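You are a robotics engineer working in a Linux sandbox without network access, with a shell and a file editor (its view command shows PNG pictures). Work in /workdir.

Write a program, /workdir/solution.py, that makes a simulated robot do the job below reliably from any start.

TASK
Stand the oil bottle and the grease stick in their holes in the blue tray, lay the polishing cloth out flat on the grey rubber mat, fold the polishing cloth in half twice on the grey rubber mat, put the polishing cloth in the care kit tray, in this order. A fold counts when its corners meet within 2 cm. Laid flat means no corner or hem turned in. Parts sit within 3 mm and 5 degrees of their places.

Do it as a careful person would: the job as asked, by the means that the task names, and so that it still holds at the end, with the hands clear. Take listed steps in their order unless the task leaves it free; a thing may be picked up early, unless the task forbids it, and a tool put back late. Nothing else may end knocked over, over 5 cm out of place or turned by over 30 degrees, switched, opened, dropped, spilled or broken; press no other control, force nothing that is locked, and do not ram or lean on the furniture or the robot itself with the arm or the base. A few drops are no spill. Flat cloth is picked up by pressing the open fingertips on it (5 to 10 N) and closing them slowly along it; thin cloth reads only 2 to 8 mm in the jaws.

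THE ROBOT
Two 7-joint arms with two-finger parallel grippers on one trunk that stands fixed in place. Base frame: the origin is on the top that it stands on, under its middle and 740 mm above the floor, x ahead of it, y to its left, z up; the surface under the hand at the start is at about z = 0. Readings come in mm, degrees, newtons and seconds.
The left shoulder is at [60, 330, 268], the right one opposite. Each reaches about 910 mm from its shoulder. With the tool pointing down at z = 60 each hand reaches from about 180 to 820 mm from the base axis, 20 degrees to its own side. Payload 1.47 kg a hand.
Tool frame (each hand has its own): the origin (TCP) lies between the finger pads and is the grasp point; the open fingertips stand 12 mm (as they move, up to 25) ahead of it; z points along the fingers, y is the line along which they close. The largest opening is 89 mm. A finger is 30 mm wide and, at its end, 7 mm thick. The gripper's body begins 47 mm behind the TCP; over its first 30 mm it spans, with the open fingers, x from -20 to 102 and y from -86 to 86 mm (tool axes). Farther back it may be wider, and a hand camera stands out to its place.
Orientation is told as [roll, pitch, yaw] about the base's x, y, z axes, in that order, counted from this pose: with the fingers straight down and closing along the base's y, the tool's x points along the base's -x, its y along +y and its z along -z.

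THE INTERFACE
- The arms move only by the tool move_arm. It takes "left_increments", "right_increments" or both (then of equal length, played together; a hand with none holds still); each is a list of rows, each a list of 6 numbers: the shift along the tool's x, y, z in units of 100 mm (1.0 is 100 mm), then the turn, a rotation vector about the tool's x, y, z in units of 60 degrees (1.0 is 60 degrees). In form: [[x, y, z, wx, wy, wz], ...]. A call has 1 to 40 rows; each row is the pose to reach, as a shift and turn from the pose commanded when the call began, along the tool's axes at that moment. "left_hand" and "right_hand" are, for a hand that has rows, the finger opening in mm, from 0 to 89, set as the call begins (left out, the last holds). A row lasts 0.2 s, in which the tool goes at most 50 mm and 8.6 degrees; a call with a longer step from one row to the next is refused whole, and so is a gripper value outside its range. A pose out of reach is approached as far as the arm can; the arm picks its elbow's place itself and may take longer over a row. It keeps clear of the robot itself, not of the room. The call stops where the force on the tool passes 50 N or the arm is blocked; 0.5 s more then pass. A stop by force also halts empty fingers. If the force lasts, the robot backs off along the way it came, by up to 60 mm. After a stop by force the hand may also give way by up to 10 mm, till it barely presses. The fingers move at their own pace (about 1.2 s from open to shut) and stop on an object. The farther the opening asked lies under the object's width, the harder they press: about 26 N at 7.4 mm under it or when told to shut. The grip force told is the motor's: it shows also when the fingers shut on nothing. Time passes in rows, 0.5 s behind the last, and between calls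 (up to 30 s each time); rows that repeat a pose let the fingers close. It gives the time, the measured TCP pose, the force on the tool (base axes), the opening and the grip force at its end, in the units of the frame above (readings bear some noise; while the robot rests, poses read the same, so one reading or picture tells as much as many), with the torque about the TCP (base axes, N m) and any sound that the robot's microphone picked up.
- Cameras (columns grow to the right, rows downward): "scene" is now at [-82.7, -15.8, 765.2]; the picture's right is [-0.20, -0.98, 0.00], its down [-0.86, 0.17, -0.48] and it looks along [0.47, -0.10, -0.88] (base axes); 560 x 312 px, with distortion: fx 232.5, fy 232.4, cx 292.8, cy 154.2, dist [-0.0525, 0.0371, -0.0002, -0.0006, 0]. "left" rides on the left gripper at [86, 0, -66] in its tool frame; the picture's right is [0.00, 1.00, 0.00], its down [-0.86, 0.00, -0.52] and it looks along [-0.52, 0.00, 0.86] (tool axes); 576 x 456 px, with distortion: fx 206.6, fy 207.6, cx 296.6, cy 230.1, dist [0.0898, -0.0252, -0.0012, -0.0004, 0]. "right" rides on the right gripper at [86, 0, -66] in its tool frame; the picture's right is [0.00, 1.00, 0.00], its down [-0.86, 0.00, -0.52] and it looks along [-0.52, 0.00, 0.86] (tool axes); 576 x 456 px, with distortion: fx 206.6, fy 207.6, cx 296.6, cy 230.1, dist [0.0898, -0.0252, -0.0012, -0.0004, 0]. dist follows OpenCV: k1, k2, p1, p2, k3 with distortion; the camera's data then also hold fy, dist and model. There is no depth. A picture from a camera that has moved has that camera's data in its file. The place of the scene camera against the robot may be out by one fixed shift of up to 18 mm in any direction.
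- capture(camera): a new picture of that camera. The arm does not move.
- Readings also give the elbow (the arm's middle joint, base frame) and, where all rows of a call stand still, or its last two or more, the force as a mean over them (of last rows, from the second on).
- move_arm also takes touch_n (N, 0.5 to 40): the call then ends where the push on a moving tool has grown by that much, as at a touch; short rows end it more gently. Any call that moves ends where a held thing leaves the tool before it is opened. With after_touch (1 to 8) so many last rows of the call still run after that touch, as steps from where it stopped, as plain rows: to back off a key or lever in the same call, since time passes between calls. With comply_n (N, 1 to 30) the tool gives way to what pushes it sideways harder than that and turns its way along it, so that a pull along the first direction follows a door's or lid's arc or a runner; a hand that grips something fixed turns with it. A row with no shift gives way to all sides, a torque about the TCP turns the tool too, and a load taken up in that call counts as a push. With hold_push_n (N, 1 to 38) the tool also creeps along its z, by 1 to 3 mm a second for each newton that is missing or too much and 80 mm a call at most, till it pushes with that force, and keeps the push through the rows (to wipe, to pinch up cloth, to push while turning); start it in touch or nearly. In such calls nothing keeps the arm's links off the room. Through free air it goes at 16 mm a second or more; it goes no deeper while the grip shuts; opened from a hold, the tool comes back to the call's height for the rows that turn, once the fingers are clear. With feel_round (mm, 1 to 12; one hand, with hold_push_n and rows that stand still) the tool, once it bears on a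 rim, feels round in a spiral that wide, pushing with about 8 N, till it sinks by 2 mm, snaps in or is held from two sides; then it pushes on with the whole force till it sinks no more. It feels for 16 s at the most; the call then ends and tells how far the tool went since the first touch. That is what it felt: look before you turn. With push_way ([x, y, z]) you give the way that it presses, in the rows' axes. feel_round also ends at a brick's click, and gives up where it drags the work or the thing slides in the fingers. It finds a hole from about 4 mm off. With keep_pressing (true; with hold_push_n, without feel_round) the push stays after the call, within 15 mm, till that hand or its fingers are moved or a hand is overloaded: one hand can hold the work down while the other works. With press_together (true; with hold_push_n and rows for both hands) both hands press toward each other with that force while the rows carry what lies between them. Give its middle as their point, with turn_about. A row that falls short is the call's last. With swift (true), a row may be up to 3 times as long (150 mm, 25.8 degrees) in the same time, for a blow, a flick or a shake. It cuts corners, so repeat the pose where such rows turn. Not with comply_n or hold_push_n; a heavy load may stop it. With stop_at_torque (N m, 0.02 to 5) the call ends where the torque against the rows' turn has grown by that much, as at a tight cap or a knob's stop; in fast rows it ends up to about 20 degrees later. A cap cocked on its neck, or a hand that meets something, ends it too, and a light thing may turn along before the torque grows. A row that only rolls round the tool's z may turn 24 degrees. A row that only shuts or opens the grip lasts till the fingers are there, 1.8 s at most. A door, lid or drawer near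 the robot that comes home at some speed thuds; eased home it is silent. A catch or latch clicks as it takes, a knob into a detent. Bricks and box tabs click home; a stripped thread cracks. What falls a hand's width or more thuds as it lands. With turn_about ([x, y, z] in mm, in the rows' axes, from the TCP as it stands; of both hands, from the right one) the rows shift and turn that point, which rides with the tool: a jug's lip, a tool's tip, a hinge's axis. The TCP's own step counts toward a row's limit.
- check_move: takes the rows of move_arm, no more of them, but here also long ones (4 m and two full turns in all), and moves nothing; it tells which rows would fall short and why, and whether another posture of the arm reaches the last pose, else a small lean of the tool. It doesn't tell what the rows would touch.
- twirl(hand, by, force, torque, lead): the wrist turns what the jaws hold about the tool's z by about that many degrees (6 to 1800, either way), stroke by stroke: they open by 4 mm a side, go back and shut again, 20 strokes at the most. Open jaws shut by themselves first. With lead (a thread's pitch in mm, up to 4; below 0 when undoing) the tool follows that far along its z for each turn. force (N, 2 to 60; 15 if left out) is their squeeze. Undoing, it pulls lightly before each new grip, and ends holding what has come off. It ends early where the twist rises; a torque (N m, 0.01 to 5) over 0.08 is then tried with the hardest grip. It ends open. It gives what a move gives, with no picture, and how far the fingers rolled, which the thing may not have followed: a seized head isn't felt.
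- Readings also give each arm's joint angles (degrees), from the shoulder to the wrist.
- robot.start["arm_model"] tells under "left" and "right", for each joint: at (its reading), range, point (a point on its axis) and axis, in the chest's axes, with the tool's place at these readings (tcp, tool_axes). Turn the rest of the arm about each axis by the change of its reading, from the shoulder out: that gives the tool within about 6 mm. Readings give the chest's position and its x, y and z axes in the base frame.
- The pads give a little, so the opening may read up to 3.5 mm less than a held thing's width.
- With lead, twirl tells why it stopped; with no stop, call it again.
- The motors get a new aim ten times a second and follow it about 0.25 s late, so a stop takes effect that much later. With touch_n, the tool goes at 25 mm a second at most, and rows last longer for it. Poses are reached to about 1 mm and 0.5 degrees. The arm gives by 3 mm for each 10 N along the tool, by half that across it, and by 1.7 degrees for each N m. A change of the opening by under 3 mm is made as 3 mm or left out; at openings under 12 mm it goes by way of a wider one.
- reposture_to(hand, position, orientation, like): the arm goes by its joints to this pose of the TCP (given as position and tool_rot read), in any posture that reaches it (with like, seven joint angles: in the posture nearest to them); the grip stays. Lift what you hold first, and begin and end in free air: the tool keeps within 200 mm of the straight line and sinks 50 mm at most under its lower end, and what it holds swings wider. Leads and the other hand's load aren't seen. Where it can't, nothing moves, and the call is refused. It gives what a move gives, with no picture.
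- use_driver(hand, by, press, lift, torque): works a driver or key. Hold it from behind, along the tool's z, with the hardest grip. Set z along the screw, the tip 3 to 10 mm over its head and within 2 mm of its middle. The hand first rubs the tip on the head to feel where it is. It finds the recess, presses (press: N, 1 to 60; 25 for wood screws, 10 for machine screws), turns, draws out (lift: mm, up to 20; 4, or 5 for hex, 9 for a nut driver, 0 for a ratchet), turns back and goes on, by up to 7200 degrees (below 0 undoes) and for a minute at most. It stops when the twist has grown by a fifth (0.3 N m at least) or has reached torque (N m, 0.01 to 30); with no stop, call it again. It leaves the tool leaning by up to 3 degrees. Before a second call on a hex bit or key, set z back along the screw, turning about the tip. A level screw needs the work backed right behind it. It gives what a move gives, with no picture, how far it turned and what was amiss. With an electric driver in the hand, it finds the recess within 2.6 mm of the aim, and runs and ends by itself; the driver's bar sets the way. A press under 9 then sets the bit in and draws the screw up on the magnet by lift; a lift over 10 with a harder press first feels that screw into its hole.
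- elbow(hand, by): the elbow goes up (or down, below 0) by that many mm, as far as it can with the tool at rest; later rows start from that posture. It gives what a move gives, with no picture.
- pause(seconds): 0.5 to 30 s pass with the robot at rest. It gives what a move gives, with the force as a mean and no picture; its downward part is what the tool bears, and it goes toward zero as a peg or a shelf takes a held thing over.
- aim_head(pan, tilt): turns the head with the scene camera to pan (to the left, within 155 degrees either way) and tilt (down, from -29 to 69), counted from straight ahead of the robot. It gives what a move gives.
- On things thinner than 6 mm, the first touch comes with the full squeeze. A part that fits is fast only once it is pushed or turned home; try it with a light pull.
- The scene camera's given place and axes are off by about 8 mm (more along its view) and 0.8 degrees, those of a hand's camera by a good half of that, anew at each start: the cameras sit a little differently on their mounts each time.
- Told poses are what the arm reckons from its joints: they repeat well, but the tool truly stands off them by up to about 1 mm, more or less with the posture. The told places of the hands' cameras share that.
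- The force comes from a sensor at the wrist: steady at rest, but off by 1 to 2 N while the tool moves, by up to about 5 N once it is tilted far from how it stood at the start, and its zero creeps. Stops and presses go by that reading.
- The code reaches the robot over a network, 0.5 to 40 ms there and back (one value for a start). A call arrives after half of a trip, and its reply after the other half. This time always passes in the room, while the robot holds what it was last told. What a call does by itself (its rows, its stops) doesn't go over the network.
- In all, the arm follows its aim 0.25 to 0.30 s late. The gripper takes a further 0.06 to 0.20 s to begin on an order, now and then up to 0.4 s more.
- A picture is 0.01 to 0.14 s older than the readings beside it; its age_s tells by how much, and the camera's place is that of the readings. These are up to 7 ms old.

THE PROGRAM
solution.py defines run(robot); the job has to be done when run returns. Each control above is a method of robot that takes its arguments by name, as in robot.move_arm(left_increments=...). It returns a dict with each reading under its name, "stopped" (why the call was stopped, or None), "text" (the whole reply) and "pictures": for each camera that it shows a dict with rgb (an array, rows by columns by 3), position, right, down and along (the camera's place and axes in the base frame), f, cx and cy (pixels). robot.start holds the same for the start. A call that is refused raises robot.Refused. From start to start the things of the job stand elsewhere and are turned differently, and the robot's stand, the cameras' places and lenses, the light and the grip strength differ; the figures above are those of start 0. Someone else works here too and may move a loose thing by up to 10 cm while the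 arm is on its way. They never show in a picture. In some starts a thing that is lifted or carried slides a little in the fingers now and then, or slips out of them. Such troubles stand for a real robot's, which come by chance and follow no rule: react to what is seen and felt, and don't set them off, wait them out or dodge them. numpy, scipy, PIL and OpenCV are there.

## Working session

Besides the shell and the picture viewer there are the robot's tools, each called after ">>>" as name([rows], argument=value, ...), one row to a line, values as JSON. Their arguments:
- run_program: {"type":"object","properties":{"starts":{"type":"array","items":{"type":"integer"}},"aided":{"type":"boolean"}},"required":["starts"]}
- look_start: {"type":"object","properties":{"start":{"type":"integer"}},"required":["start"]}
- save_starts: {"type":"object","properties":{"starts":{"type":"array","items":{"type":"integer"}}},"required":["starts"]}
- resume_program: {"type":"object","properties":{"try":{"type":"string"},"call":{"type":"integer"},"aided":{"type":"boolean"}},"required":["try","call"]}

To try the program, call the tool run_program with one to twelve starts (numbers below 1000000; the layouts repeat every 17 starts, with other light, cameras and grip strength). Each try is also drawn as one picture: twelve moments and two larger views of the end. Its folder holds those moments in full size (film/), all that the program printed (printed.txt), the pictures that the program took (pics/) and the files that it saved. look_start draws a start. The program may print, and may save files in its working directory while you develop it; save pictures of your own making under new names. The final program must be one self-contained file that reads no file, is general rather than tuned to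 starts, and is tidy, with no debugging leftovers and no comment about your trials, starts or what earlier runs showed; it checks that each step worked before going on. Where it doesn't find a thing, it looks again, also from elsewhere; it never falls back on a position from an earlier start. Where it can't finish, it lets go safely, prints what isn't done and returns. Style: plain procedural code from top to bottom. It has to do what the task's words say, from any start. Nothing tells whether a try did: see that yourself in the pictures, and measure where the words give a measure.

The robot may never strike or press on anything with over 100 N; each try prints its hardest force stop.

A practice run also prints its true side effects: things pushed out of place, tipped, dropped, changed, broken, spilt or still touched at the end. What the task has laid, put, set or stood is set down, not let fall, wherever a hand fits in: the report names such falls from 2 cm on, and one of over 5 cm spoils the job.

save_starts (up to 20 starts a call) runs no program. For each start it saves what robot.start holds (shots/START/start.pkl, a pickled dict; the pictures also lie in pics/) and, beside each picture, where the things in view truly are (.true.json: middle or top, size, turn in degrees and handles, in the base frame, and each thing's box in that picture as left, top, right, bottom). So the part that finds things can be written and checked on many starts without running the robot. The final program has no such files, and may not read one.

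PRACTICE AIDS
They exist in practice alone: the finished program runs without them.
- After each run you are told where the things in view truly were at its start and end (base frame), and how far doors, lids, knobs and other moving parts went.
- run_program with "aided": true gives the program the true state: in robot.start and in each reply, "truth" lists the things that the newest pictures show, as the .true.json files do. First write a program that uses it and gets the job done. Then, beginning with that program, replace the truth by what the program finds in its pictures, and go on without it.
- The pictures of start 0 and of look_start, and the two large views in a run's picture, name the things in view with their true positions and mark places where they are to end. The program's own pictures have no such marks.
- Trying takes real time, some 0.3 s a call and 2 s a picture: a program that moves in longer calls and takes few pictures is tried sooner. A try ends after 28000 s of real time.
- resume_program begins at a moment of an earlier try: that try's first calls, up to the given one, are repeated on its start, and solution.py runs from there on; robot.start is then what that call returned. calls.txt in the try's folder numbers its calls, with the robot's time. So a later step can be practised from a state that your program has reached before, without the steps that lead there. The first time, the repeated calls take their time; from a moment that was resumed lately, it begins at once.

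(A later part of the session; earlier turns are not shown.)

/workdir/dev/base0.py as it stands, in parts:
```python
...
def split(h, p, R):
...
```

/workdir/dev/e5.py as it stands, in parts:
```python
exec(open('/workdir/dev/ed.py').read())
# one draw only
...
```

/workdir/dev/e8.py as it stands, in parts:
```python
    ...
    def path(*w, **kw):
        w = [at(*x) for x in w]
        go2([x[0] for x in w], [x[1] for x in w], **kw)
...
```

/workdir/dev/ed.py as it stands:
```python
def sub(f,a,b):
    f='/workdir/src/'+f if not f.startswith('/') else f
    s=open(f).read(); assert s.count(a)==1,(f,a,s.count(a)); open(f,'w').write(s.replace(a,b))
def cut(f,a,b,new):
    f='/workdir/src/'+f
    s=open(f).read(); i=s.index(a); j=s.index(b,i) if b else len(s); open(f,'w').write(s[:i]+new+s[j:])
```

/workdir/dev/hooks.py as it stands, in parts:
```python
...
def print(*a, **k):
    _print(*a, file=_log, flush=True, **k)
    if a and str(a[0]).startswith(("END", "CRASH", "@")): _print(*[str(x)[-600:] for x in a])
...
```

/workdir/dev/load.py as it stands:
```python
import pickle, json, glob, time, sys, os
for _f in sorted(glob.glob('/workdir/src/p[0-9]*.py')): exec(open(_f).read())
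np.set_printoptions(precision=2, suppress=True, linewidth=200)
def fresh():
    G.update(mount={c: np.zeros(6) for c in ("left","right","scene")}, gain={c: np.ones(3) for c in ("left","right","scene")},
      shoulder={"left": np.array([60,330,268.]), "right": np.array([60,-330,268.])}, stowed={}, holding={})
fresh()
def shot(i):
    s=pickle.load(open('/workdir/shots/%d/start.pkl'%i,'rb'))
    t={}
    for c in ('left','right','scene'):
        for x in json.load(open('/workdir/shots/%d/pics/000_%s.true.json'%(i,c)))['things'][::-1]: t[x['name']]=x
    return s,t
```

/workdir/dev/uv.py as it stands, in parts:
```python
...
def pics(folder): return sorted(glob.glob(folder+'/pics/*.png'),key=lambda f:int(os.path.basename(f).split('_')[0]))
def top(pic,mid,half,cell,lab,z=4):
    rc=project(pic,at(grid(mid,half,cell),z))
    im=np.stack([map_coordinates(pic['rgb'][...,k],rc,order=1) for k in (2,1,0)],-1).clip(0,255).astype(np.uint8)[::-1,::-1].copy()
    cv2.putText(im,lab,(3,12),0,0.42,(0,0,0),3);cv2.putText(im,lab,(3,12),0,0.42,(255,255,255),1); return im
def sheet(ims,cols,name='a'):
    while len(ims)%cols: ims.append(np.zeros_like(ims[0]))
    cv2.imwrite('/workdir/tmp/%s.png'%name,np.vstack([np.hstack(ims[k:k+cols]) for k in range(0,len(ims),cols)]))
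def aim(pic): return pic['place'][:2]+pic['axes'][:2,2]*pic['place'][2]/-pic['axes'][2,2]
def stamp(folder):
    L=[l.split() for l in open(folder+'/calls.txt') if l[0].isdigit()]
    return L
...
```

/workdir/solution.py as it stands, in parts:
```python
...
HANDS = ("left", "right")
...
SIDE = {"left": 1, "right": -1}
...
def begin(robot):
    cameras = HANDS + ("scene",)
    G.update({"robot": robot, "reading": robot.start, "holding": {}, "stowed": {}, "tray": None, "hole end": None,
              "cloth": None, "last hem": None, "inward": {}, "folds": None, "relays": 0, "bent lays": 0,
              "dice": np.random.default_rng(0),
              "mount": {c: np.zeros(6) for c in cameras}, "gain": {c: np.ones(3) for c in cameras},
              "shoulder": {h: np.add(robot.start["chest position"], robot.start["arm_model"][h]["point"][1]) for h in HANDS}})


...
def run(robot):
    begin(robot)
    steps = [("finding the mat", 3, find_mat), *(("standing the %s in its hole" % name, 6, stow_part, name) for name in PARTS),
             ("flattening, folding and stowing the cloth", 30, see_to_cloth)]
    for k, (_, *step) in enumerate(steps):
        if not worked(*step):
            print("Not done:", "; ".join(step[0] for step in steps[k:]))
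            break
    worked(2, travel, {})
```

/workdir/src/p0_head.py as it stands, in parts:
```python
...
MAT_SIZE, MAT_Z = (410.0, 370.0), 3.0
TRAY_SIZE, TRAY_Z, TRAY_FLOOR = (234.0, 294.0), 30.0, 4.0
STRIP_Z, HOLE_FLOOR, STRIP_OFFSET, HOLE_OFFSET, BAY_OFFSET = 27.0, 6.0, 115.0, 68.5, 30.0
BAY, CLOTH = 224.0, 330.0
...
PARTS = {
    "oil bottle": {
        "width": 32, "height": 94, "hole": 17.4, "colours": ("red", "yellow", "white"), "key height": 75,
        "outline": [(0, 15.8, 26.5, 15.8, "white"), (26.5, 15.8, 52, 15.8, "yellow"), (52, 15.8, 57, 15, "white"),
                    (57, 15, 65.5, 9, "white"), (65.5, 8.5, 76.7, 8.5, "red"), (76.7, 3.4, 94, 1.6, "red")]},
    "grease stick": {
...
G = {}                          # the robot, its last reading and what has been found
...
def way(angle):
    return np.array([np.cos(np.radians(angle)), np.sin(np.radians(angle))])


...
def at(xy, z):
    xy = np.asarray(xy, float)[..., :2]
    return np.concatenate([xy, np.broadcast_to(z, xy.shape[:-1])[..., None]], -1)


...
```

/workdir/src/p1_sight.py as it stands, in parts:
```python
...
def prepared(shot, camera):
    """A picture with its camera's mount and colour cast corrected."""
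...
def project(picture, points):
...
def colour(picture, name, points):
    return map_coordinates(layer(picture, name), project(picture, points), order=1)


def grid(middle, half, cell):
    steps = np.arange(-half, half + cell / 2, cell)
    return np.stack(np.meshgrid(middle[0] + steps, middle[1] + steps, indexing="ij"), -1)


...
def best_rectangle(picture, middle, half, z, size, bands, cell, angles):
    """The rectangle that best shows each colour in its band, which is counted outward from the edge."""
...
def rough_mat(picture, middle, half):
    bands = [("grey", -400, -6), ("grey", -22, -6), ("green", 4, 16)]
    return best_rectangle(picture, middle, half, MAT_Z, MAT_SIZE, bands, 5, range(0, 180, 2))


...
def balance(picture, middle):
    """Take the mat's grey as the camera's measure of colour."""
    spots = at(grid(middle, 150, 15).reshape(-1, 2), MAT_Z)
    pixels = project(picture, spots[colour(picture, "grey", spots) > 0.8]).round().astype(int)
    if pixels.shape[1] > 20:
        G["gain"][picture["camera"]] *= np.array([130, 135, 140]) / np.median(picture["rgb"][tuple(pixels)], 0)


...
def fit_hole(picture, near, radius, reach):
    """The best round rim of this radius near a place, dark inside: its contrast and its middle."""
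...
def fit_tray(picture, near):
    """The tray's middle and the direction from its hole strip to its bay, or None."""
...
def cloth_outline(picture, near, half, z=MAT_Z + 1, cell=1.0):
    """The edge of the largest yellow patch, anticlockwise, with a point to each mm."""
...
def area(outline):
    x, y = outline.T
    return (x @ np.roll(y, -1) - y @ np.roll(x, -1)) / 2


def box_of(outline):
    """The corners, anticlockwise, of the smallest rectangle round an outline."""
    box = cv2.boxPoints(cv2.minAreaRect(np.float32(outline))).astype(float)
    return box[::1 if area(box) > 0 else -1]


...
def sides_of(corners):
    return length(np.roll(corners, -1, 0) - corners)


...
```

View /workdir/runs/092_start173/film.png

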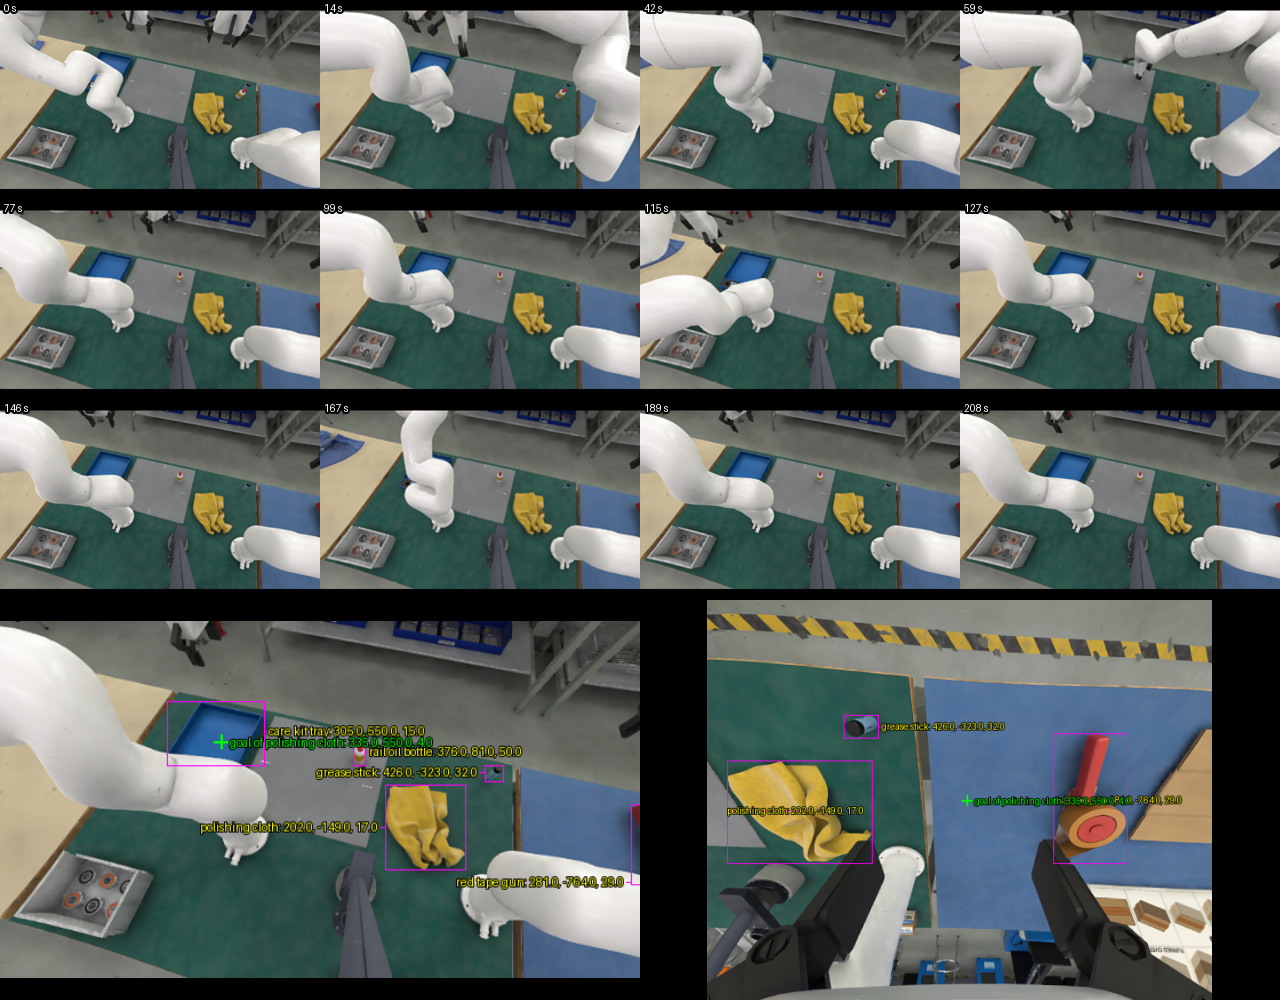

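```bash
cd /workdir; sed -n 1,300p src/p1_sight.py; cat src/p2_parts.py | sed -n 120,195p
```

```text
# ---------------------------------------------------------------- pictures

def camera_frame(picture, mount):
    axes = picture["told_axes"]
    return picture["told_place"] + axes @ mount[:3], axes @ turn(mount[3:])


def prepared(shot, camera):
    """A picture with its camera's mount and colour cast corrected."""
    picture = dict(shot, camera=camera, told_place=np.array(shot["position"], float),
                   told_axes=np.c_[shot["right"], shot["down"], shot["along"]])
    picture["place"], picture["axes"] = camera_frame(picture, G["mount"][camera])
    picture["rgb"] = shot["rgb"].astype(np.float32) * G["gain"][camera].astype(np.float32)
    k1, k2, _, _, k3 = shot["dist"]
    r2 = np.arange(1, 6, 0.05)
    picture["widest"] = r2[np.argmax(np.r_[1 + 3 * k1 * r2 + 5 * k2 * r2 ** 2 + 7 * k3 * r2 ** 3, 0][1:] < 0.2)]
    return picture


def capture(camera):
    return prepared(G["robot"].capture(camera=camera)["pictures"][camera], camera)


def project(picture, points):
    x, y, z = np.moveaxis((points - picture["place"]) @ picture["axes"], -1, 0)
    x, y = x / np.maximum(z, 1e-3), y / np.maximum(z, 1e-3)
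    k1, k2, p1, p2, k3 = picture["dist"]
    seen = x * x + y * y < picture["widest"]
    r2 = np.minimum(x * x + y * y, picture["widest"])
    radial = 1 + r2 * (k1 + r2 * (k2 + r2 * k3))
    column = picture["f"] * (x * radial + 2 * p1 * x * y + p2 * (r2 + 2 * x * x)) + picture["cx"]
    row = picture["fy"] * (y * radial + p1 * (r2 + 2 * y * y) + 2 * p2 * x * y) + picture["cy"]
    return np.where(seen, [row, column], -1e4)


def ramp(value, low, high):
    return np.clip((value - low) / (high - low), 0, 1)


def layer(picture, name):
    """How much each pixel has of a colour, 0 to 1, or its plain brightness."""
    if name not in picture:
        r, g, b = np.moveaxis(cv2.GaussianBlur(picture["rgb"], (0, 0), 0.6), -1, 0)
        total = r + g + b + 30
        plain = ramp((np.maximum(np.maximum(r, g), b) - np.minimum(np.minimum(r, g), b)) / total, 0.11, 0.07)
        picture.update(
            seen=np.ones_like(r), light=(r + g + b) / 3, redness=r,
            green=ramp((g - r) / total, 0.07, 0.12) * ramp((b - g) / total, 0.06, 0.03),
            grey=plain * ramp(g, 65, 85) * ramp(g, 215, 185),
            white=plain * ramp(g, 80, 120),
            black=ramp(g - r, 22, 12) * ramp(b - r, 25, 15) * ramp(np.maximum(r, g), 115, 85),
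            red=ramp((r - g) / total, 0.12, 0.34),
            yellow=ramp((g - b) / total, 0.06, 0.19) * ramp((r - g) / total, 0.24, 0.17) * ramp(r - g, -12, 2),
            blue=ramp((b - r) / total, 0.25, 0.33) * ramp((g - r) / total, 0.10, 0.15) * ramp(b - g, 5, 20),
            sky=ramp((b - g) / total, 0.02, 0.06) * ramp(b, 55, 90)
            * ramp((b - r) / total, 0.06, 0.10) * ramp((b - r) / total, 0.33, 0.26))
    return picture[name]


def colour(picture, name, points):
    return map_coordinates(layer(picture, name), project(picture, points), order=1)


def grid(middle, half, cell):
    steps = np.arange(-half, half + cell / 2, cell)
    return np.stack(np.meshgrid(middle[0] + steps, middle[1] + steps, indexing="ij"), -1)


def look_down(hand, target, height, turned=None):
    """Take a picture with the hand's camera from above a place."""
    if turned is None:
        now = yaw_and_lean(hand, *pose_of(hand))[0]
        turned = np.clip(wrist_turn(hand, target, now), 30, 330)
        turned = min(turned + np.arange(-180, 181, 30), key=lambda t: abs(t - turned) / 30 + 99 * (not 30 <= t <= 330)
                     + view_cost(hand, target, height, azimuth(hand, target) + SIDE[hand] * t))
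    yaw = azimuth(hand, target) + SIDE[hand] * turned
    travel({hand: tip_pose(hand, view_tip(target, height, yaw), yaw)}, grip=89, exact=False)
    return capture(hand)


def view_tip(target, height, yaw):
    return at(target[:2] + (70 - 0.4 * height) * way(yaw), height)


def view_cost(hand, target, height, yaw):
    tip = view_tip(target, height, yaw)
    hindrance = sum(max(260 - length(tip[:2] - 50 * way(yaw) - pose_of(h)[0][:2]), 0) for h in G["holding"])
    return strain(hand, tip) / 3 + yaw_cost(hand, [tip], [yaw]) + hindrance / 5


def survey():
    travel({})
    G["survey"] = capture("scene")
    return G["survey"]


def search_pictures(hands, first=None):
    """Pictures for a search: where the thing was last, from the head, then from all over the table."""
    if first is not None:
        yield look_down(min(hands, key=lambda hand: strain(hand, at(first, 280))), first, 280)
    yield survey()
    for angle, hand in itertools.product((-10, -45, 30), hands):
        yield look_down(hand, G["shoulder"][hand][:2] + 400 * way(SIDE[hand] * angle), 300)
    yield look_down("left", G["shoulder"]["left"][:2] + 620 * way(-5), 280)


def best_rectangle(picture, middle, half, z, size, bands, cell, angles):
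    """The rectangle that best shows each colour in its band, which is counted outward from the edge."""
    ground = grid(middle, half, cell)
    maps = [colour(picture, name, at(ground, z)).astype(np.float32) for name, _, _ in bands]
    stamp = grid((0, 0), cell * np.ceil((length(size) / 2 + 30) / cell), cell)
    best = (-1, None, None)
    for angle in angles:
        outside = (np.abs(local(stamp, (0, 0), angle)) - np.divide(size, 2)).max(-1)
        score = 0
        for image, (_, inner, outer) in zip(maps, bands):
            band = ramp(outside, inner - cell / 2, inner + cell / 2) * ramp(outside, outer + cell / 2, outer - cell / 2)
            score += cv2.filter2D(image, -1, np.float32(band / band.sum()), borderType=cv2.BORDER_CONSTANT)
        if score.max() / len(bands) > best[0]:
            best = (score.max() / len(bands), ground.reshape(-1, 2)[score.argmax()], float(angle))
    return best


# ---------------------------------------------------------------- the mat, and the cameras' mounts

def rough_mat(picture, middle, half):
    bands = [("grey", -400, -6), ("grey", -22, -6), ("green", 4, 16)]
    return best_rectangle(picture, middle, half, MAT_Z, MAT_SIZE, bands, 5, range(0, 180, 2))


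def mat_edges(picture, middle, angle):
    """Sight lines, in camera axes, to points on the mat's edges, and the side each belongs to."""
    across = np.arange(-18, 18.1, 0.25)
    points, sides = [], []
    for side in range(4):
        out, along = way(angle + 90 * side), way(angle + 90 * side + 90)
        for s in np.linspace(-0.46, 0.46, 40) * MAT_SIZE[1 - side % 2]:
            line = at(middle + s * along + np.outer(MAT_SIZE[side % 2] / 2 + across, out), MAT_Z)
            pixels = project(picture, line).T
            pixel = np.clip(36 / max(length(pixels[-1] - pixels[0]), 1e-3) / 0.25, 2, 14)
            slope = gaussian_filter1d(colour(picture, "redness", line), 0.7 * pixel, order=1)
            k = int(np.argmin(slope))
            inside, outside = k - int(3 * pixel), k + int(3 * pixel)
            if inside < 0 or outside >= len(line) or colour(picture, "seen", line).min() < 1:
                continue
            if colour(picture, "grey", line[[inside]]) > 0.8 and colour(picture, "green", line[[outside]]) > 0.8:
                points.append(line[k])
                sides.append(side)
    return unit((np.reshape(points, (-1, 3)) - picture["place"]) @ picture["axes"]), np.array(sides, int)


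def fit_mat(pictures, middle, angle):
    """Fit the mat's place and the cameras' mounts together to the edges in several pictures."""
    cameras = sorted({picture["camera"] for picture in pictures})

    def mount(x, camera):
        return x[3 + 6 * cameras.index(camera):][:6]

    def misses(x):
        out = [mount(x, camera) / np.repeat([25, 1.5] if camera == "scene" else [6, 0.7], 3) for camera in cameras]
        for picture, (rays, sides) in zip(pictures, edges):
            place, axes = camera_frame(picture, mount(x, picture["camera"]))
            rays = rays @ axes.T
            distance = (MAT_Z - place[2]) / rays[:, 2]
            hit = place[:2] + distance[:, None] * rays[:, :2]
            off = ((hit - x[:2]) * way(x[2] + 90 * sides).T).sum(1) - np.take(MAT_SIZE, sides % 2) / 2
            out.append(off * -rays[:, 2] * picture["f"] / distance / 0.5)
        return np.concatenate(out)

    x = np.r_[middle, angle, np.concatenate([G["mount"][camera] for camera in cameras])]
    for _ in range(3):
        for picture in pictures:
            picture["place"], picture["axes"] = camera_frame(picture, mount(x, picture["camera"]))
        edges = [mat_edges(picture, x[:2], x[2]) for picture in pictures]
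        x = least_squares(misses, x, loss="soft_l1").x
    if sum(len(sides) for _, sides in edges) < 50 * len(cameras) or np.median(np.abs(misses(x))) > 1:
        raise RuntimeError("the mat's edges were not seen well")
    G["mount"].update({camera: mount(x, camera) for camera in cameras})
    G["mat"] = (x[:2], x[2])


def balance(picture, middle):
    """Take the mat's grey as the camera's measure of colour."""
    spots = at(grid(middle, 150, 15).reshape(-1, 2), MAT_Z)
    pixels = project(picture, spots[colour(picture, "grey", spots) > 0.8]).round().astype(int)
    if pixels.shape[1] > 20:
        G["gain"][picture["camera"]] *= np.array([130, 135, 140]) / np.median(picture["rgb"][tuple(pixels)], 0)


def find_mat():
    for first in search_pictures(HANDS):
        score, first_middle, angle = rough_mat(first, (400, 100), 650)
        if score > 0.62:
            break
    else:
        raise RuntimeError("the mat was not found")
    pictures, middle = [], first_middle
    for hand in ("right", "left"):
        pictures.append(look_down(hand, middle, 310, 130))
        _, middle, angle = rough_mat(pictures[-1], middle, 330)
        balance(pictures[-1], middle)
        corners = [middle + a * 150 * way(angle) + b * 130 * way(angle + 90) for a in (-1, 1) for b in (-1, 1)]
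        corners.sort(key=lambda corner: abs(length(corner - G["shoulder"][hand][:2]) - 460))
        pictures += [look_down(hand, corners[0], 210, 40), look_down(hand, corners[1], 130, 220)]
    if first["camera"] == "scene":
        balance(first, first_middle)
        G["mount"]["scene"][:3] += first["told_axes"].T @ at(middle - first_middle, 0)
        pictures.append(first)
    fit_mat(pictures, middle, angle)


# ---------------------------------------------------------------- the tray

def fit_hole(picture, near, radius, reach):
    """The best round rim of this radius near a place, dark inside: its contrast and its middle."""
    spokes = way(np.arange(0, 360, 7.5)).T
    for half, cell in ((reach, 1.5), (1.5, 0.25)):
        middles = grid(near, half, cell).reshape(-1, 1, 2)
        inner, outer = (colour(picture, "light", at(middles + r * spokes, STRIP_Z)) for r in (radius - 1.2, radius + 2))
        contrast = np.sqrt(np.clip((outer - inner) / (outer + 5), 0, 0.6)).mean(1)
        contrast *= colour(picture, "black", at(middles + (radius + 3) * spokes, STRIP_Z)).mean(1) > 0.6
        near = middles[contrast.argmax(), 0]
    return contrast.max(), near


def fit_tray(picture, near):
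    """The tray's middle and the direction from its hole strip to its bay, or None."""
    bands = [("blue", -5, 0), ("green", 4, 14)]
    _, middle, angle = best_rectangle(picture, near, 330, TRAY_Z, TRAY_SIZE, bands, 4, range(0, 180, 3))
    score, middle, angle = best_rectangle(picture, middle, 210, TRAY_Z, TRAY_SIZE, bands, 1.5, angle + np.arange(-3, 3.1))
    strip = grid((0, 0), 20, 5).reshape(-1, 2) * (1, 5)
    ends = [at(middle - (STRIP_OFFSET + strip[:, :1]) * way(a) + strip[:, 1:] * way(a + 90), STRIP_Z)
            for a in (angle + 90, angle - 90)]
    dark = [colour(picture, "black", end).mean() for end in ends]
    return (middle, angle + (90, -90)[np.argmax(dark)]) if score > 0.5 and max(dark) > 0.25 else None


def tell_holes(picture, middle, angle):
    """Which end of the strip has which part's hole, told by their sizes, or None."""
    def contrasts(ends):
        return [fit_hole(picture, middle - STRIP_OFFSET * way(angle) + end * HOLE_OFFSET * way(angle + 90),
                         part["hole"], 9)[0] for end, part in zip(ends, PARTS.values())]
    ends = max(((1, -1), (-1, 1)), key=lambda ends: sum(contrasts(ends)))
    return dict(zip(PARTS, ends)) if min(contrasts(ends)) > 0.3 else None


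def find_tray():
    bands = [("blue", -400, -5), ("green", 8, 25)]
    for picture in search_pictures(["left"], G["tray"] and G["tray"][0]):
        score, near, _ = best_rectangle(picture, G["shoulder"]["left"][:2] + (250, 0), 620, TRAY_Z / 2, TRAY_SIZE,
                                        bands, 6, range(0, 180, 6))
        if score > 0.45:
            if picture["camera"] == "scene" or length(picture["place"][:2] - near) > 200:
                picture = look_down("left", near, 280)
            tray = fit_tray(picture, near)
            G["hole end"] = G["hole end"] or tray and tell_holes(picture, *tray)
            if tray and G["hole end"]:
                G["tray"], G["tray picture"] = tray, picture
                G["stowed"] = {name: hole_of(name) for name in G["stowed"]}
                return
    raise RuntimeError("the tray was not found")


def hole_of(name):
    middle, angle = G["tray"]
    return middle - STRIP_OFFSET * way(angle) + G["hole end"][name] * HOLE_OFFSET * way(angle + 90)


# ---------------------------------------------------------------- finding the bottle and the stick

def ground_height(points):
    height = np.where(beyond_mat(points) < 0, MAT_Z, 0.0)
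    if G["tray"]:
        on_strip = local(points, *G["tray"])[..., 0] < -STRIP_OFFSET + 30
        height = np.where(beyond_tray(points) < 0, np.where(on_strip, STRIP_Z, TRAY_FLOOR), height)
    return height


def part_match(picture, part, foot, axis, lowest=0):
    """Draw the part over the picture: how well its colours agree, and how much table shows round it."""
    across = unit(np.cross(axis, (0.1, 0.2, 1.0)))
    spokes = way(np.arange(0, 360, 15)).T @ [across, np.cross(axis, across)]
    level = (picture["place"] - foot) @ axis
    rings = sorted((ring for ring in part["outline"] if ring[2] > lowest), key=lambda ring: -abs(ring[0] + ring[2] - 2 * level))
    hulls = project(picture, np.array([np.r_[foot + max(z0, lowest) * axis + r0 * spokes, foot + z1 * axis + r1 * spokes]
                                       for z0, r0, z1, r1, _ in rings])).transpose(1, 2, 0)
    low, high = np.floor(hulls.min((0, 1))).astype(int), np.ceil(hulls.max((0, 1))).astype(int)
    margin = 3 + (high - low).min() // 4
    if (low < -margin).any() or (high >= np.add(picture["rgb"].shape[:2], margin)).any() or (high - low).max() > 330:
        return 0, 0
    low, high = np.maximum(low - margin, 0), np.minimum(high + margin, picture["rgb"].shape[:2])
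    box = np.s_[low[0]:high[0], low[1]:high[1]]
    drawing = np.zeros((*(3 * (high - low)), 3), np.uint8)
    for hull, ring in zip(hulls, rings):
        corners = np.int32(((hull - low)[:, ::-1] * 3 + 1) * 16)
        cv2.fillConvexPoly(drawing, cv2.convexHull(corners), [255 * (c == ring[4]) for c in part["colours"]], shift=4)
    drawing = cv2.GaussianBlur(cv2.resize(drawing, tuple((high - low)[::-1]), interpolation=cv2.INTER_AREA) / 255, (0, 0), 0.7)
    whole = drawing.sum(-1)
    around = (1 - whole) / (1 - whole).sum()
    agreement = []
    over_tray = G["tray"] and beyond_tray(route).min() < 40
    carry(hand, grasp, axis, route, OVER_TRAY + 12 if over_tray else max(foot[2], MAT_Z) + LOW)
    if not axis[2]:
        move({hand: [shifted(hand, 30 * UP), holding_pose(hand, grasp, spot + 18 * UP)]})
    set_down(hand, name, grasp, spot)
    return spot


def held_offset(name, grasp, picture):
    """Where the part in the left hand is seen, against where the grasp would have it."""
    p, R = pose_of("left")
    foot = p + grasp["depth"] * R[:, 2] - grasp["height"] * UP
    quality, seen = fit_upright(picture, name, foot)
    if quality < 0.8 or length(seen - foot[:2]) > 6:
        raise RuntimeError("the %s has slid in the fingers" % name)
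    return seen - foot[:2]


def seat_part(name, grasp):
    """With the part held beside its hole: look at both, and lower the one into the other."""
    picture = capture("left")
    contrast, hole = fit_hole(picture, hole_of(name), PARTS[name]["hole"], 12)
    if contrast < 0.4:
        raise RuntimeError("the hole for the %s was not seen" % name)
    p, R = holding_pose("left", grasp, at(hole - held_offset(name, grasp, picture), HOLE_FLOOR))
    move({"left": [(p + (OVER_TRAY - HOLE_FLOOR) * UP, R)]}, step=20, rest=1)
    move({"left": [(p - 5 * UP, R)]}, step=3, touch_n=4)
    for feel in ({}, {"feel_round": 6}):
        if pose_of("left")[0][2] > p[2] + 6:
            stay(["left"], 8, hold_push_n=10, push_way=(R.T @ -UP).tolist(), **feel)
    check_hold()
    if pose_of("left")[0][2] > p[2] + 10:
        raise RuntimeError("the %s did not go into its hole" % name)


def insert_part(name, foot, things):
    grasp, foot, _ = take_part("left", name, foot, UP, at(hole_of(name), HOLE_FLOOR), things)
    beside = hole_of(name) + 50 * way(azimuth("left", hole_of(name)) + grasp["turned"])
    route = np.r_[[foot[:2]], plan_route(foot[:2], beside, things)]
    gate = max(np.argmax(np.r_[beyond_tray(route[:-1]), 0] < 45) - 1, 0)
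    carry("left", grasp, UP, route[:gate + 1], foot[2] + LOW)
    try:
        carry("left", grasp, UP, route[[gate]], OVER_TRAY)
        held_offset(name, grasp, capture("left"))
        carry("left", grasp, UP, route[gate:], OVER_TRAY)
        seat_part(name, grasp)
    except RuntimeError:
        check_hold()
        here = pose_of("left")[0][:2]
        if length(here - route[gate]) > 20:
            move({"left": [(at(here, OVER_TRAY + 70), pose_of("left")[1])]}, step=15)
            carry("left", grasp, UP, route[gate:length(route - here).argmin() + 1][::-1], OVER_TRAY + 12)
        set_down("left", name, grasp, at(route[gate], 0))
        raise
    open_and_rise("left", name)


def stands_in_hole(name, picture):
    quality, seen = fit_upright(picture, name, at(hole_of(name), HOLE_FLOOR), STRIP_Z - HOLE_FLOOR)
    on_top = fit_upright(picture, name, at(seen + 15 * unit(picture["place"][:2] - seen), STRIP_Z))[0]
    return quality > max(on_top, 0.7) and length(seen - hole_of(name)) < 12


def stow_part(name):
    if G["tray"]:
        find_tray()
    if not (G["tray"] and stands_in_hole(name, G["tray picture"]) and stands_in_hole(name, look_aslant("left", hole_of(name)))):
        foot, axis = find_part(name)
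        things = things_around(name)
        if not axis[2] or foot[1] < -150 or strain("left", foot + 30 * UP) > 20:
            foot = relay_part(name, foot, axis, things)
        find_tray()
        insert_part(name, foot, things)
        if not stands_in_hole(name, capture("left")):
            raise RuntimeError("the %s is not seen standing in its hole" % name)
    G["stowed"][name] = hole_of(name)
```

```bash
cd /workdir; cat > tmp/t173.py <<'EOF'
exec(open('/workdir/dev/load.py').read())
from PIL import Image
d='runs/092_start173/pics/'
def load(n):
    j=json.load(open(d+n+'.json')); j['rgb']=np.array(Image.open(d+n+'.png').convert('RGB')); return prepared(j,n.split('_')[1])
G['mat']=(np.array([295.,200]),90); G['tray']=None
for n in ('017_left',): balance(load(n),G['mat'][0])
print(G['gain'])
bands=[("blue", -400, -5), ("green", 8, 25)]
ims=[]
for n in '041_scene 043_left 046_left 048_left 051_left 053_left 056_left 058_left 064_left'.split():
    p=load(n); ims.append(np.array(Image.open(d+n+'.png').convert('RGB').resize((432,342))))
    score,near,a=best_rectangle(p,G["shoulder"]["left"][:2]+(250,0),620,TRAY_Z/2,TRAY_SIZE,bands,6,range(0,180,6))
    b=[("blue",-5,0),("green",4,14)]
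    _,m,a=best_rectangle(p,near,330,TRAY_Z,TRAY_SIZE,b,4,range(0,180,3))
    s,m,a=best_rectangle(p,m,210,TRAY_Z,TRAY_SIZE,b,1.5,a+np.arange(-3,3.1))
    t=fit_tray(p,near)
    c=[[round(float(fit_hole(p,np.array([305,550.])-STRIP_OFFSET*way(0)+e*HOLE_OFFSET*way(90),part['hole'],9)[0]),2) for part in PARTS.values()] for e in (1,-1)]
    print(n,p['place'],'rough %.2f'%score,near,'fine %.2f'%s,m,a,t,c)
Image.fromarray(np.vstack([np.hstack(ims[i:i+3]) for i in (0,3,6)])).save('tmp/a173.png')
EOF
time python3 tmp/t173.py
```

```text
{'left': array([1., 1., 1.]), 'right': array([1., 1., 1.]), 'scene': array([1., 1., 1.])}
041_scene [-90.   19.5 760.2] rough 0.48 [-112.  202.] fine 0.49 [-122.5  189. ] 16.0 None [[0.0, 0.0], [0.0, 0.0]]
043_left [-51.6 -26.4 369.4] rough 0.29 [338. 538.] fine 0.36 [268.  509.5] 91.0 None [[0.0, 0.0], [0.0, 0.61]]
046_left [388.9 140.  390.3] rough 0.53 [242. 568.] fine 0.54 [297.5 526. ] 90.0 (array([297.5, 526. ]), 0.0) [[0.39, 0.62], [0.64, 0.53]]
048_left [225.8 445.1 371.6] rough 0.40 [302. 556.] fine 0.45 [293.5 538. ] 90.0 None [[0.34, 0.69], [0.63, 0.34]]
051_left [328.9 -89.  388.4] rough 0.76 [332. 556.] fine 0.55 [342. 534.] 0.0 None [[0.33, 0.45], [0.56, 0.6]]
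053_left [321.7 440.2 371. ] rough 0.44 [242. 580.] fine 0.49 [297.5 538. ] 90.0 None [[0.39, 0.72], [0.66, 0.44]]
056_left [390.7 394.4 390.6] rough 0.51 [302. 550.] fine 0.48 [300.  537.5] 90.0 None [[0.39, 0.7], [0.67, 0.46]]
058_left [662.5 148.6 370.7] rough 0.37 [260. 568.] fine 0.47 [349.  555.5] 0.0 None [[0.38, 0.61], [0.62, 0.53]]
064_left [423.2 482.9 370.9] rough 0.52 [302. 556.] fine 0.50 [356.  579.5] 0.0 None [[0.29, 0.69], [0.67, 0.48]]
real	0m9.860s
user	0m9.854s
sys	0m0.132s
```

View /workdir/tmp/a173.png

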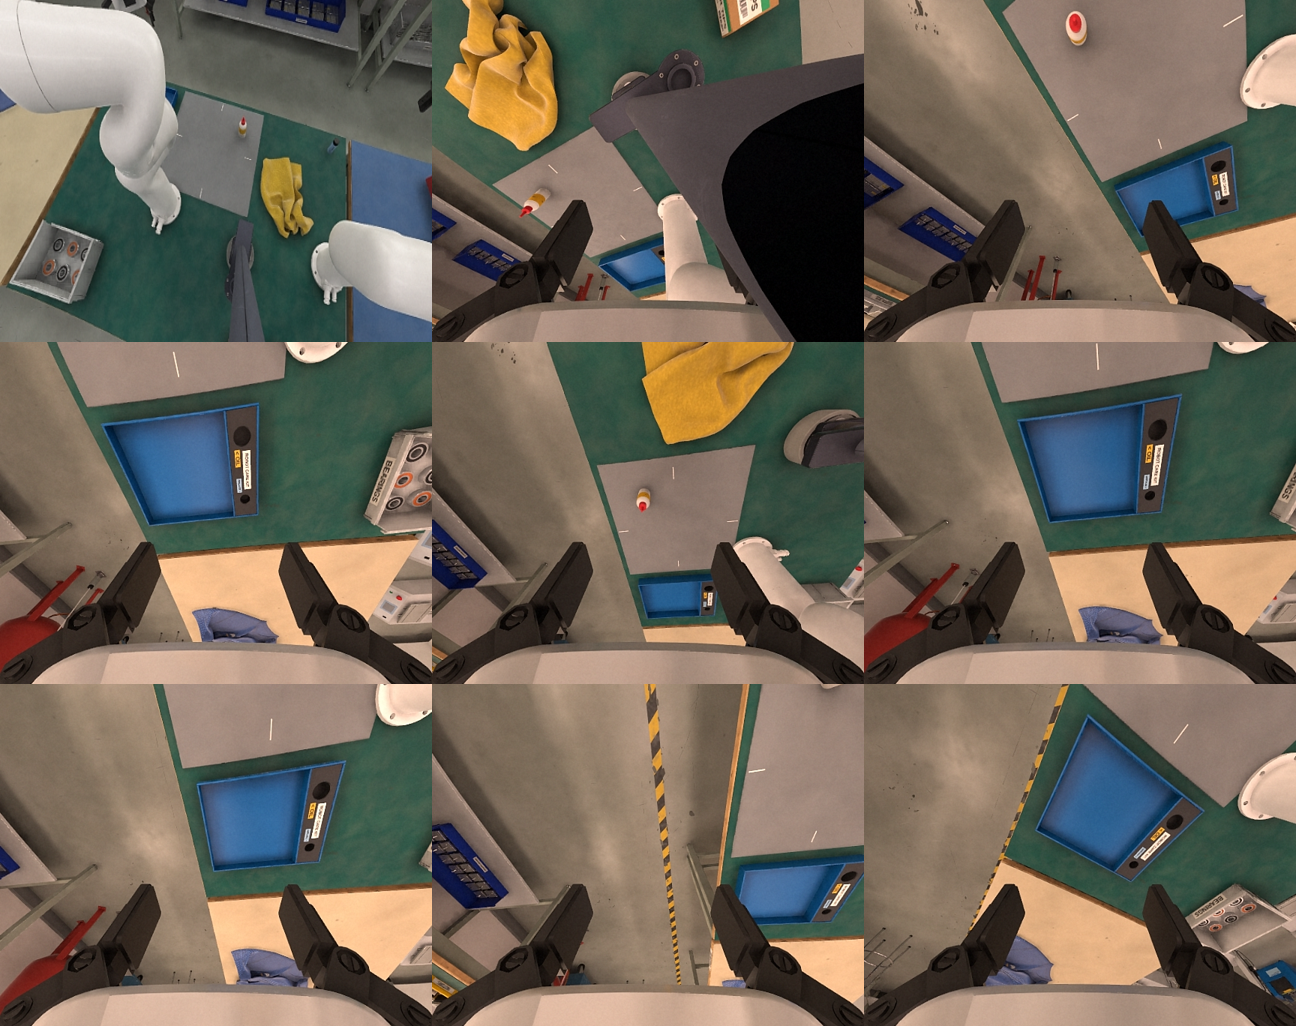

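```bash
cd /workdir; cat > tmp/t174.py <<'EOF'
exec(open('/workdir/dev/load.py').read())
from PIL import Image
def load(f):
    j=json.load(open(f[:-4]+'.json')); j['rgb']=np.array(Image.open(f).convert('RGB')); return prepared(j,f[:-4].split('_')[-1])
def new_balance(picture, middle):
    spots = at(grid(middle, 150, 15).reshape(-1, 2), MAT_Z)
    pixels = project(picture, spots[colour(picture, "seen", spots) > 0.99]).round().astype(int)
    rgb = picture["rgb"][tuple(pixels)]
    rgb = rgb[(np.ptp(rgb, axis=1) < 0.15 * (rgb.sum(1) + 30)) & (np.abs(rgb[:, 1] - 140) < 65)]
    if len(rgb) > 20:
        G["gain"][picture["camera"]] *= np.array([130, 135, 140]) / np.median(rgb, 0)
    return len(rgb)
mats={173:(295,200),156:(295,200)}
for s in (168,169,171,172,151,152,154,155): mats[s]=(421,4)
for d in sorted(glob.glob('runs/09[12]_start1*')):
    s=int(d[-3:]); mid=np.array(mats.get(s,(491,4)),float); out=[]
    for cam in ('right','left','scene'):
        f=sorted(glob.glob(d+'/pics/*_%s.png'%cam))[1]
        fresh(); p=load(f); balance(p,mid); a=G['gain'][cam].copy()
        fresh(); p=load(f); n=new_balance(p,mid); b=G['gain'][cam].copy()
        out.append('%s %s d=%.3f n=%d'%(cam[0],b,np.abs(a-b).max(),n))
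    print(s,' | '.join(out))
fresh(); p=load('runs/092_start173/pics/017_left.png'); spots=at(grid((295,200),150,15).reshape(-1,2),MAT_Z)
print('grey share',(colour(p,'grey',spots)>0.8).mean(),'seen',(colour(p,'seen',spots)>0.99).mean(),rough_mat(p,np.array([295.,200]),330))
for n in ('008_right','010_right','013_right','017_left','019_left','022_left'):
    p=load('runs/092_start173/pics/%s.png'%n); px=project(p,spots[colour(p,'seen',spots)>0.99]).round().astype(int); print(n,p['place'],np.median(p['rgb'][tuple(px)],0),(colour(p,'grey',spots)>0.8).sum())
EOF
time python3 tmp/t174.py
```

```text
150 r [0.95 0.94 0.95] d=0.000 n=431 | l [1.14 1.17 1.22] d=0.000 n=428 | s [0.99 1.02 1.03] d=0.000 n=437
151 r [1.18 1.16 1.11] d=0.000 n=425 | l [1.11 1.11 1.08] d=0.000 n=428 | s [1.12 1.12 1.09] d=0.000 n=429
152 r [1.05 1.01 0.97] d=0.000 n=431 | l [1.09 1.09 1.04] d=0.000 n=421 | s [1.3  1.29 1.27] d=0.000 n=425
153 r [0.96 0.99 1.02] d=0.000 n=433 | l [1.1  1.09 1.09] d=0.000 n=429 | s [1.05 1.06 1.06] d=0.000 n=436
154 r [1.03 1.02 1.03] d=0.000 n=425 | l [1.14 1.15 1.17] d=0.000 n=428 | s [1.09 1.18 1.23] d=0.000 n=432
155 r [1.11 1.17 1.18] d=0.010 n=422 | l [0.97 1.01 1.03] d=0.008 n=426 | s [0.9  0.93 0.93] d=0.000 n=428
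156 r [0.91 0.94 0.93] d=0.000 n=441 | l [1.07 1.08 1.06] d=0.000 n=441 | s [1.41 1.48 1.47] d=0.000 n=441
157 r [0.96 0.99 1.01] d=0.004 n=434 | l [1.01 0.99 0.96] d=0.000 n=430 | s [1.34 1.32 1.28] d=0.000 n=429
158 r [1.09 1.09 1.09] d=0.009 n=414 | l [0.94 0.91 0.92] d=0.000 n=417 | s [0.99 1.1  1.18] d=0.009 n=421
159 r [1.   1.   0.97] d=0.000 n=426 | l [0.97 0.95 0.92] d=0.003 n=426 | s [1.18 1.17 1.13] d=0.000 n=427
160 r [0.91 0.92 0.93] d=0.006 n=429 | l [1.24 1.25 1.25] d=0.000 n=422 | s [1.14 1.13 1.14] d=0.000 n=428
161 r [1.02 0.97 0.93] d=0.008 n=431 | l [1.06 1.04 1.04] d=0.000 n=432 | s [1.28 1.31 1.35] d=0.006 n=430
162 r [1.17 1.18 1.19] d=0.000 n=429 | l [1.12 1.07 1.03] d=0.000 n=427 | s [1.08 1.05 1.03] d=0.004 n=438
163 r [1.09 1.12 1.15] d=0.000 n=431 | l [1.19 1.21 1.24] d=0.000 n=430 | s [1.1  1.14 1.17] d=0.000 n=429
164 r [1.02 0.99 0.97] d=0.007 n=431 | l [0.97 1.   1.01] d=0.000 n=424 | s [1.15 1.08 1.06] d=0.000 n=434
165 r [0.88 0.89 0.88] d=0.000 n=422 | l [1.01 1.03 1.01] d=0.000 n=422 | s [0.96 0.96 0.96] d=0.000 n=421
166 r [0.87 0.86 0.85] d=0.000 n=432 | l [1.1  1.11 1.11] d=0.000 n=429 | s [1.01 1.02 1.06] d=0.000 n=440
167 r [1.11 1.12 1.05] d=0.000 n=430 | l [0.98 0.99 0.96] d=0.007 n=433 | s [1.08 1.05 0.99] d=0.000 n=432
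168 r [1.06 1.09 1.09] d=0.000 n=431 | l [1.   1.05 1.09] d=0.000 n=435 | s [0.99 1.06 1.12] d=0.000 n=439
169 r [0.9  0.94 0.99] d=0.003 n=435 | l [0.94 0.96 0.95] d=0.000 n=432 | s [1.02 1.01 0.99] d=0.000 n=433
170 r [0.98 1.   0.99] d=0.000 n=429 | l [0.82 0.86 0.88] d=0.000 n=430 | s [0.89 0.92 0.92] d=0.000 n=441
171 r [0.93 0.93 0.95] d=0.000 n=428 | l [1.08 1.11 1.11] d=0.000 n=430 | s [1.11 1.09 1.08] d=0.009 n=434
172 r [1.01 1.06 1.12] d=0.000 n=422 | l [1.03 1.05 1.05] d=0.000 n=427 | s [1.03 1.09 1.13] d=0.000 n=429
173 r [1.19 1.26 1.32] d=0.000 n=441 | l [0.82 1.   1.15] d=0.177 n=440 | s [1.12 1.17 1.23] d=0.000 n=441
grey share 0.031746031746031744 seen 1.0 (np.float32(0.7230897), array([290., 200.]), 90.0)
008_right [255.  315.  398.1] [109. 107. 106.] 441
010_right [316.4  38.  301.6] [119. 118. 116.] 317
013_right [210.8  92.3 221.6] [124. 123. 121.] 98
017_left [308.2  60.4 400.4] [158. 135. 122.] 14
019_left [320.3  45.9 301.4] [151. 128. 116.] 8
022_left [469.3 396.2 220.9] [165. 140. 128.] 25
real	0m4.003s
user	0m3.949s
sys	0m0.179s
```

```bash
cd /workdir; python3 - <<'EOF'
exec(open('dev/ed.py').read())
sub('p1_sight.py','''    """Take the mat's grey as the camera's measure of colour."""
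    spots = at(grid(middle, 150, 15).reshape(-1, 2), MAT_Z)
    pixels = project(picture, spots[colour(picture, "grey", spots) > 0.8]).round().astype(int)
    if pixels.shape[1] > 20:
        G["gain"][picture["camera"]] *= np.array([130, 135, 140]) / np.median(picture["rgb"][tuple(pixels)], 0)
''','''    """Take the mat's grey as the camera's measure of colour. Until then it may look well off grey."""
    spots = at(grid(middle, 150, 15).reshape(-1, 2), MAT_Z)
    pixels = project(picture, spots[colour(picture, "seen", spots) > 0.99]).round().astype(int)
    rgb = picture["rgb"][tuple(pixels)]
    greyish = rgb[(np.ptp(rgb, axis=1) < 0.15 * (rgb.sum(1) + 30)) & (np.abs(rgb[:, 1] - 140) < 65)]
    if len(greyish) > 20:
        G["gain"][picture["camera"]] *= np.array([130, 135, 140]) / np.median(greyish, 0)
''')
EOF
cat src/p*.py > old/solution_balance.py
python3 - <<'EOF'
s=open('/workdir/old/solution_balance.py').read()
a='''    for k, (_, *step) in enumerate(steps):'''
assert s.count(a)==1
s=s.replace(a,'    steps = steps[:3]\n'+a)
a='''    cameras = HANDS + ("scene",)\n'''
assert s.count(a)==1
s=s.replace(a,a+'''    robot.start.setdefault("arm_model", {h: {"point": [None, [60, SIDE[h] * 330, 0]]} for h in HANDS})\n''')
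s+='    print("gains", G["gain"], "tray", G["tray"])\n'
open('/workdir/solution.py','w').write(s)
EOF
python3 -m py_compile solution.py; head -4 runs/092_start173/calls.txt | cut -c1-160
```

```text
1 0.8 s move_arm
2 4.5 s reposture_to
3 7.5 s move_arm
4 7.5 s capture
```

>>> resume_program(try="092_start173", call=1, aided=false)

```text
start 173: the program ran to its end; ended at 197 s after 104 calls; force stops 0; side effects: none; picture: runs/093_start173/film.png
truly, at the start (base frame, mm): rail oil bottle middle [364.0, -288.0, 47.0], turned 104.0 degrees; grease stick middle [426.0, -323.0, 32.0], turned -8.0 degrees; polishing cloth middle [202.0, -149.0, 17.0], its own corners [[175.0, -255.0, 1.0], [129.0, -136.0, 1.0], [291.0, -80.0, 1.0], [338.0, -200.0, 1.0]], 34% lying open; grey rubber mat top [295.0, 200.0, 3.0], turned 90.0 degrees; care kit tray top [335.0, 550.0, 4.0], turned 90.0 degrees; care kit tray middle [305.0, 550.0, 15.0], turned 90.0 degrees
truly, at the end (base frame, mm): rail oil bottle middle [190.0, 481.0, 53.0], turned -127.0 degrees; grease stick middle [188.0, 617.0, 38.0], turned 138.0 degrees; polishing cloth middle [202.0, -149.0, 17.0], its own corners [[175.0, -255.0, 1.0], [129.0, -136.0, 1.0], [291.0, -80.0, 1.0], [338.0, -200.0, 1.0]], 34% lying open; grey rubber mat top [295.0, 200.0, 3.0], turned 90.0 degrees; care kit tray top [334.0, 550.0, 4.0], turned 90.0 degrees; care kit tray middle [304.0, 550.0, 15.0], turned 90.0 degrees; red tape gun middle [281.0, -764.0, 29.0], turned -170.0 degrees
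Trouble at 155 s: the left hand lost its hold
gains {'left': array([0.90277778, 1.10655738, 1.26126126]), 'right': array([1.0483871 , 1.09756098, 1.15702479]), 'scene': array([1.12068966, 1.1637931 , 1.22807018])} tray (array([302.5, 548.6]), 0.0)
```

```bash
cd /workdir; cp old/solution_balance.py solution.py; python3 - <<'EOF'
from PIL import Image
import glob
rows=[]
for s in (163,165,166,167,168,170):
    im=Image.open('runs/092_start%d/film.png'%s); rows.append(im.crop((0,0,1280,590)).resize((960,442)))
W=Image.new('RGB',(1920,1326))
for i,r in enumerate(rows): W.paste(r,((i%2)*960,(i//2)*442))
W.save('tmp/ok.png')
EOF
cat dev/uv.py | head -30
```

```text
# unaided runs: top views of the program's own pictures
exec(open('/workdir/dev/load.py').read())
def times(folder): return {int(l.split()[0]):float(l.split()[1]) for l in open(folder+'/calls.txt') if l[0].isdigit()}
def load(f):
    d=json.load(open(f[:-4]+'.json')); d['rgb']=cv2.imread(f)[...,::-1].copy()
    return prepared(d,f.split('_')[-1][:-4])
def pics(folder): return sorted(glob.glob(folder+'/pics/*.png'),key=lambda f:int(os.path.basename(f).split('_')[0]))
def top(pic,mid,half,cell,lab,z=4):
    rc=project(pic,at(grid(mid,half,cell),z))
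    im=np.stack([map_coordinates(pic['rgb'][...,k],rc,order=1) for k in (2,1,0)],-1).clip(0,255).astype(np.uint8)[::-1,::-1].copy()
    cv2.putText(im,lab,(3,12),0,0.42,(0,0,0),3);cv2.putText(im,lab,(3,12),0,0.42,(255,255,255),1); return im
def sheet(ims,cols,name='a'):
    while len(ims)%cols: ims.append(np.zeros_like(ims[0]))
    cv2.imwrite('/workdir/tmp/%s.png'%name,np.vstack([np.hstack(ims[k:k+cols]) for k in range(0,len(ims),cols)]))
def aim(pic): return pic['place'][:2]+pic['axes'][:2,2]*pic['place'][2]/-pic['axes'][2,2]
def stamp(folder):
    L=[l.split() for l in open(folder+'/calls.txt') if l[0].isdigit()]
    return L
if __name__=='__main__':
  for st in sys.argv[1:]:
    folder=glob.glob('/workdir/runs/09[1-9]_start'+st)[0]; fs=[f for f in pics(folder) if not os.path.basename(f).startswith('000')]
    caps=[float(l[1]) for l in stamp(folder) if l[3]=='capture']; assert len(caps)==len(fs),(len(caps),len(fs))
    ims=[]
    for f,t in zip(fs,caps):
        pic=load(f)
        if pic['camera']=='scene' or pic['place'][2]<395 or t<120: continue
        o=cloth_outline(pic,aim(pic),420,4,3)
        if o is None: continue
        ims.append(top(pic,box_of(o).mean(0),250,2.6,'%s %s t%.0f'%(st,os.path.basename(f)[:-4][:6],t)))
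    sheet(ims,9,'u'+st)
```

```bash
cd /workdir; cat > tmp/t175.py <<'EOF'
import sys; sys.argv=sys.argv[:1]
exec(open('/workdir/dev/uv.py').read().split("if __name__")[0])
ims=[]
for st in (163,165,166,167,168,170):
    folder='/workdir/runs/092_start%d'%st; fs=[f for f in pics(folder) if not os.path.basename(f).startswith('000')]
    caps=[float(l[1]) for l in stamp(folder) if l[3]=='capture']
    mid=np.array((421,4) if st==168 else (491,4),float); seq=[]
    for f,t in list(zip(fs,caps))[::-1]:
        j=json.load(open(f[:-4]+'.json'))
        if 'scene' in f or j['position'][2]<395: continue
        pic=load(f); o=cloth_outline(pic,aim(pic),420,4,3)
        if o is None: continue
        seq.append((area(o)/CLOTH**2,t,pic,o))
        if seq[-1][0]>0.85: break
    flat=seq[-1]; half=[s for s in seq if 0.42<s[0]<0.62][0]; quarter=[s for s in seq if s[0]<0.35]
    for a,t,pic,o in (flat,half,quarter[-1],quarter[0]):
        ims.append(top(pic,box_of(o).mean(0),270,2.0,'%d t%.0f %s'%(st,t,np.sort(sides_of(box_of(o)))[::2].round())))
sheet(ims,8,'ok')
EOF
time python3 tmp/t175.py
```

```text
real	0m1.757s
user	0m1.692s
sys	0m0.140s
```

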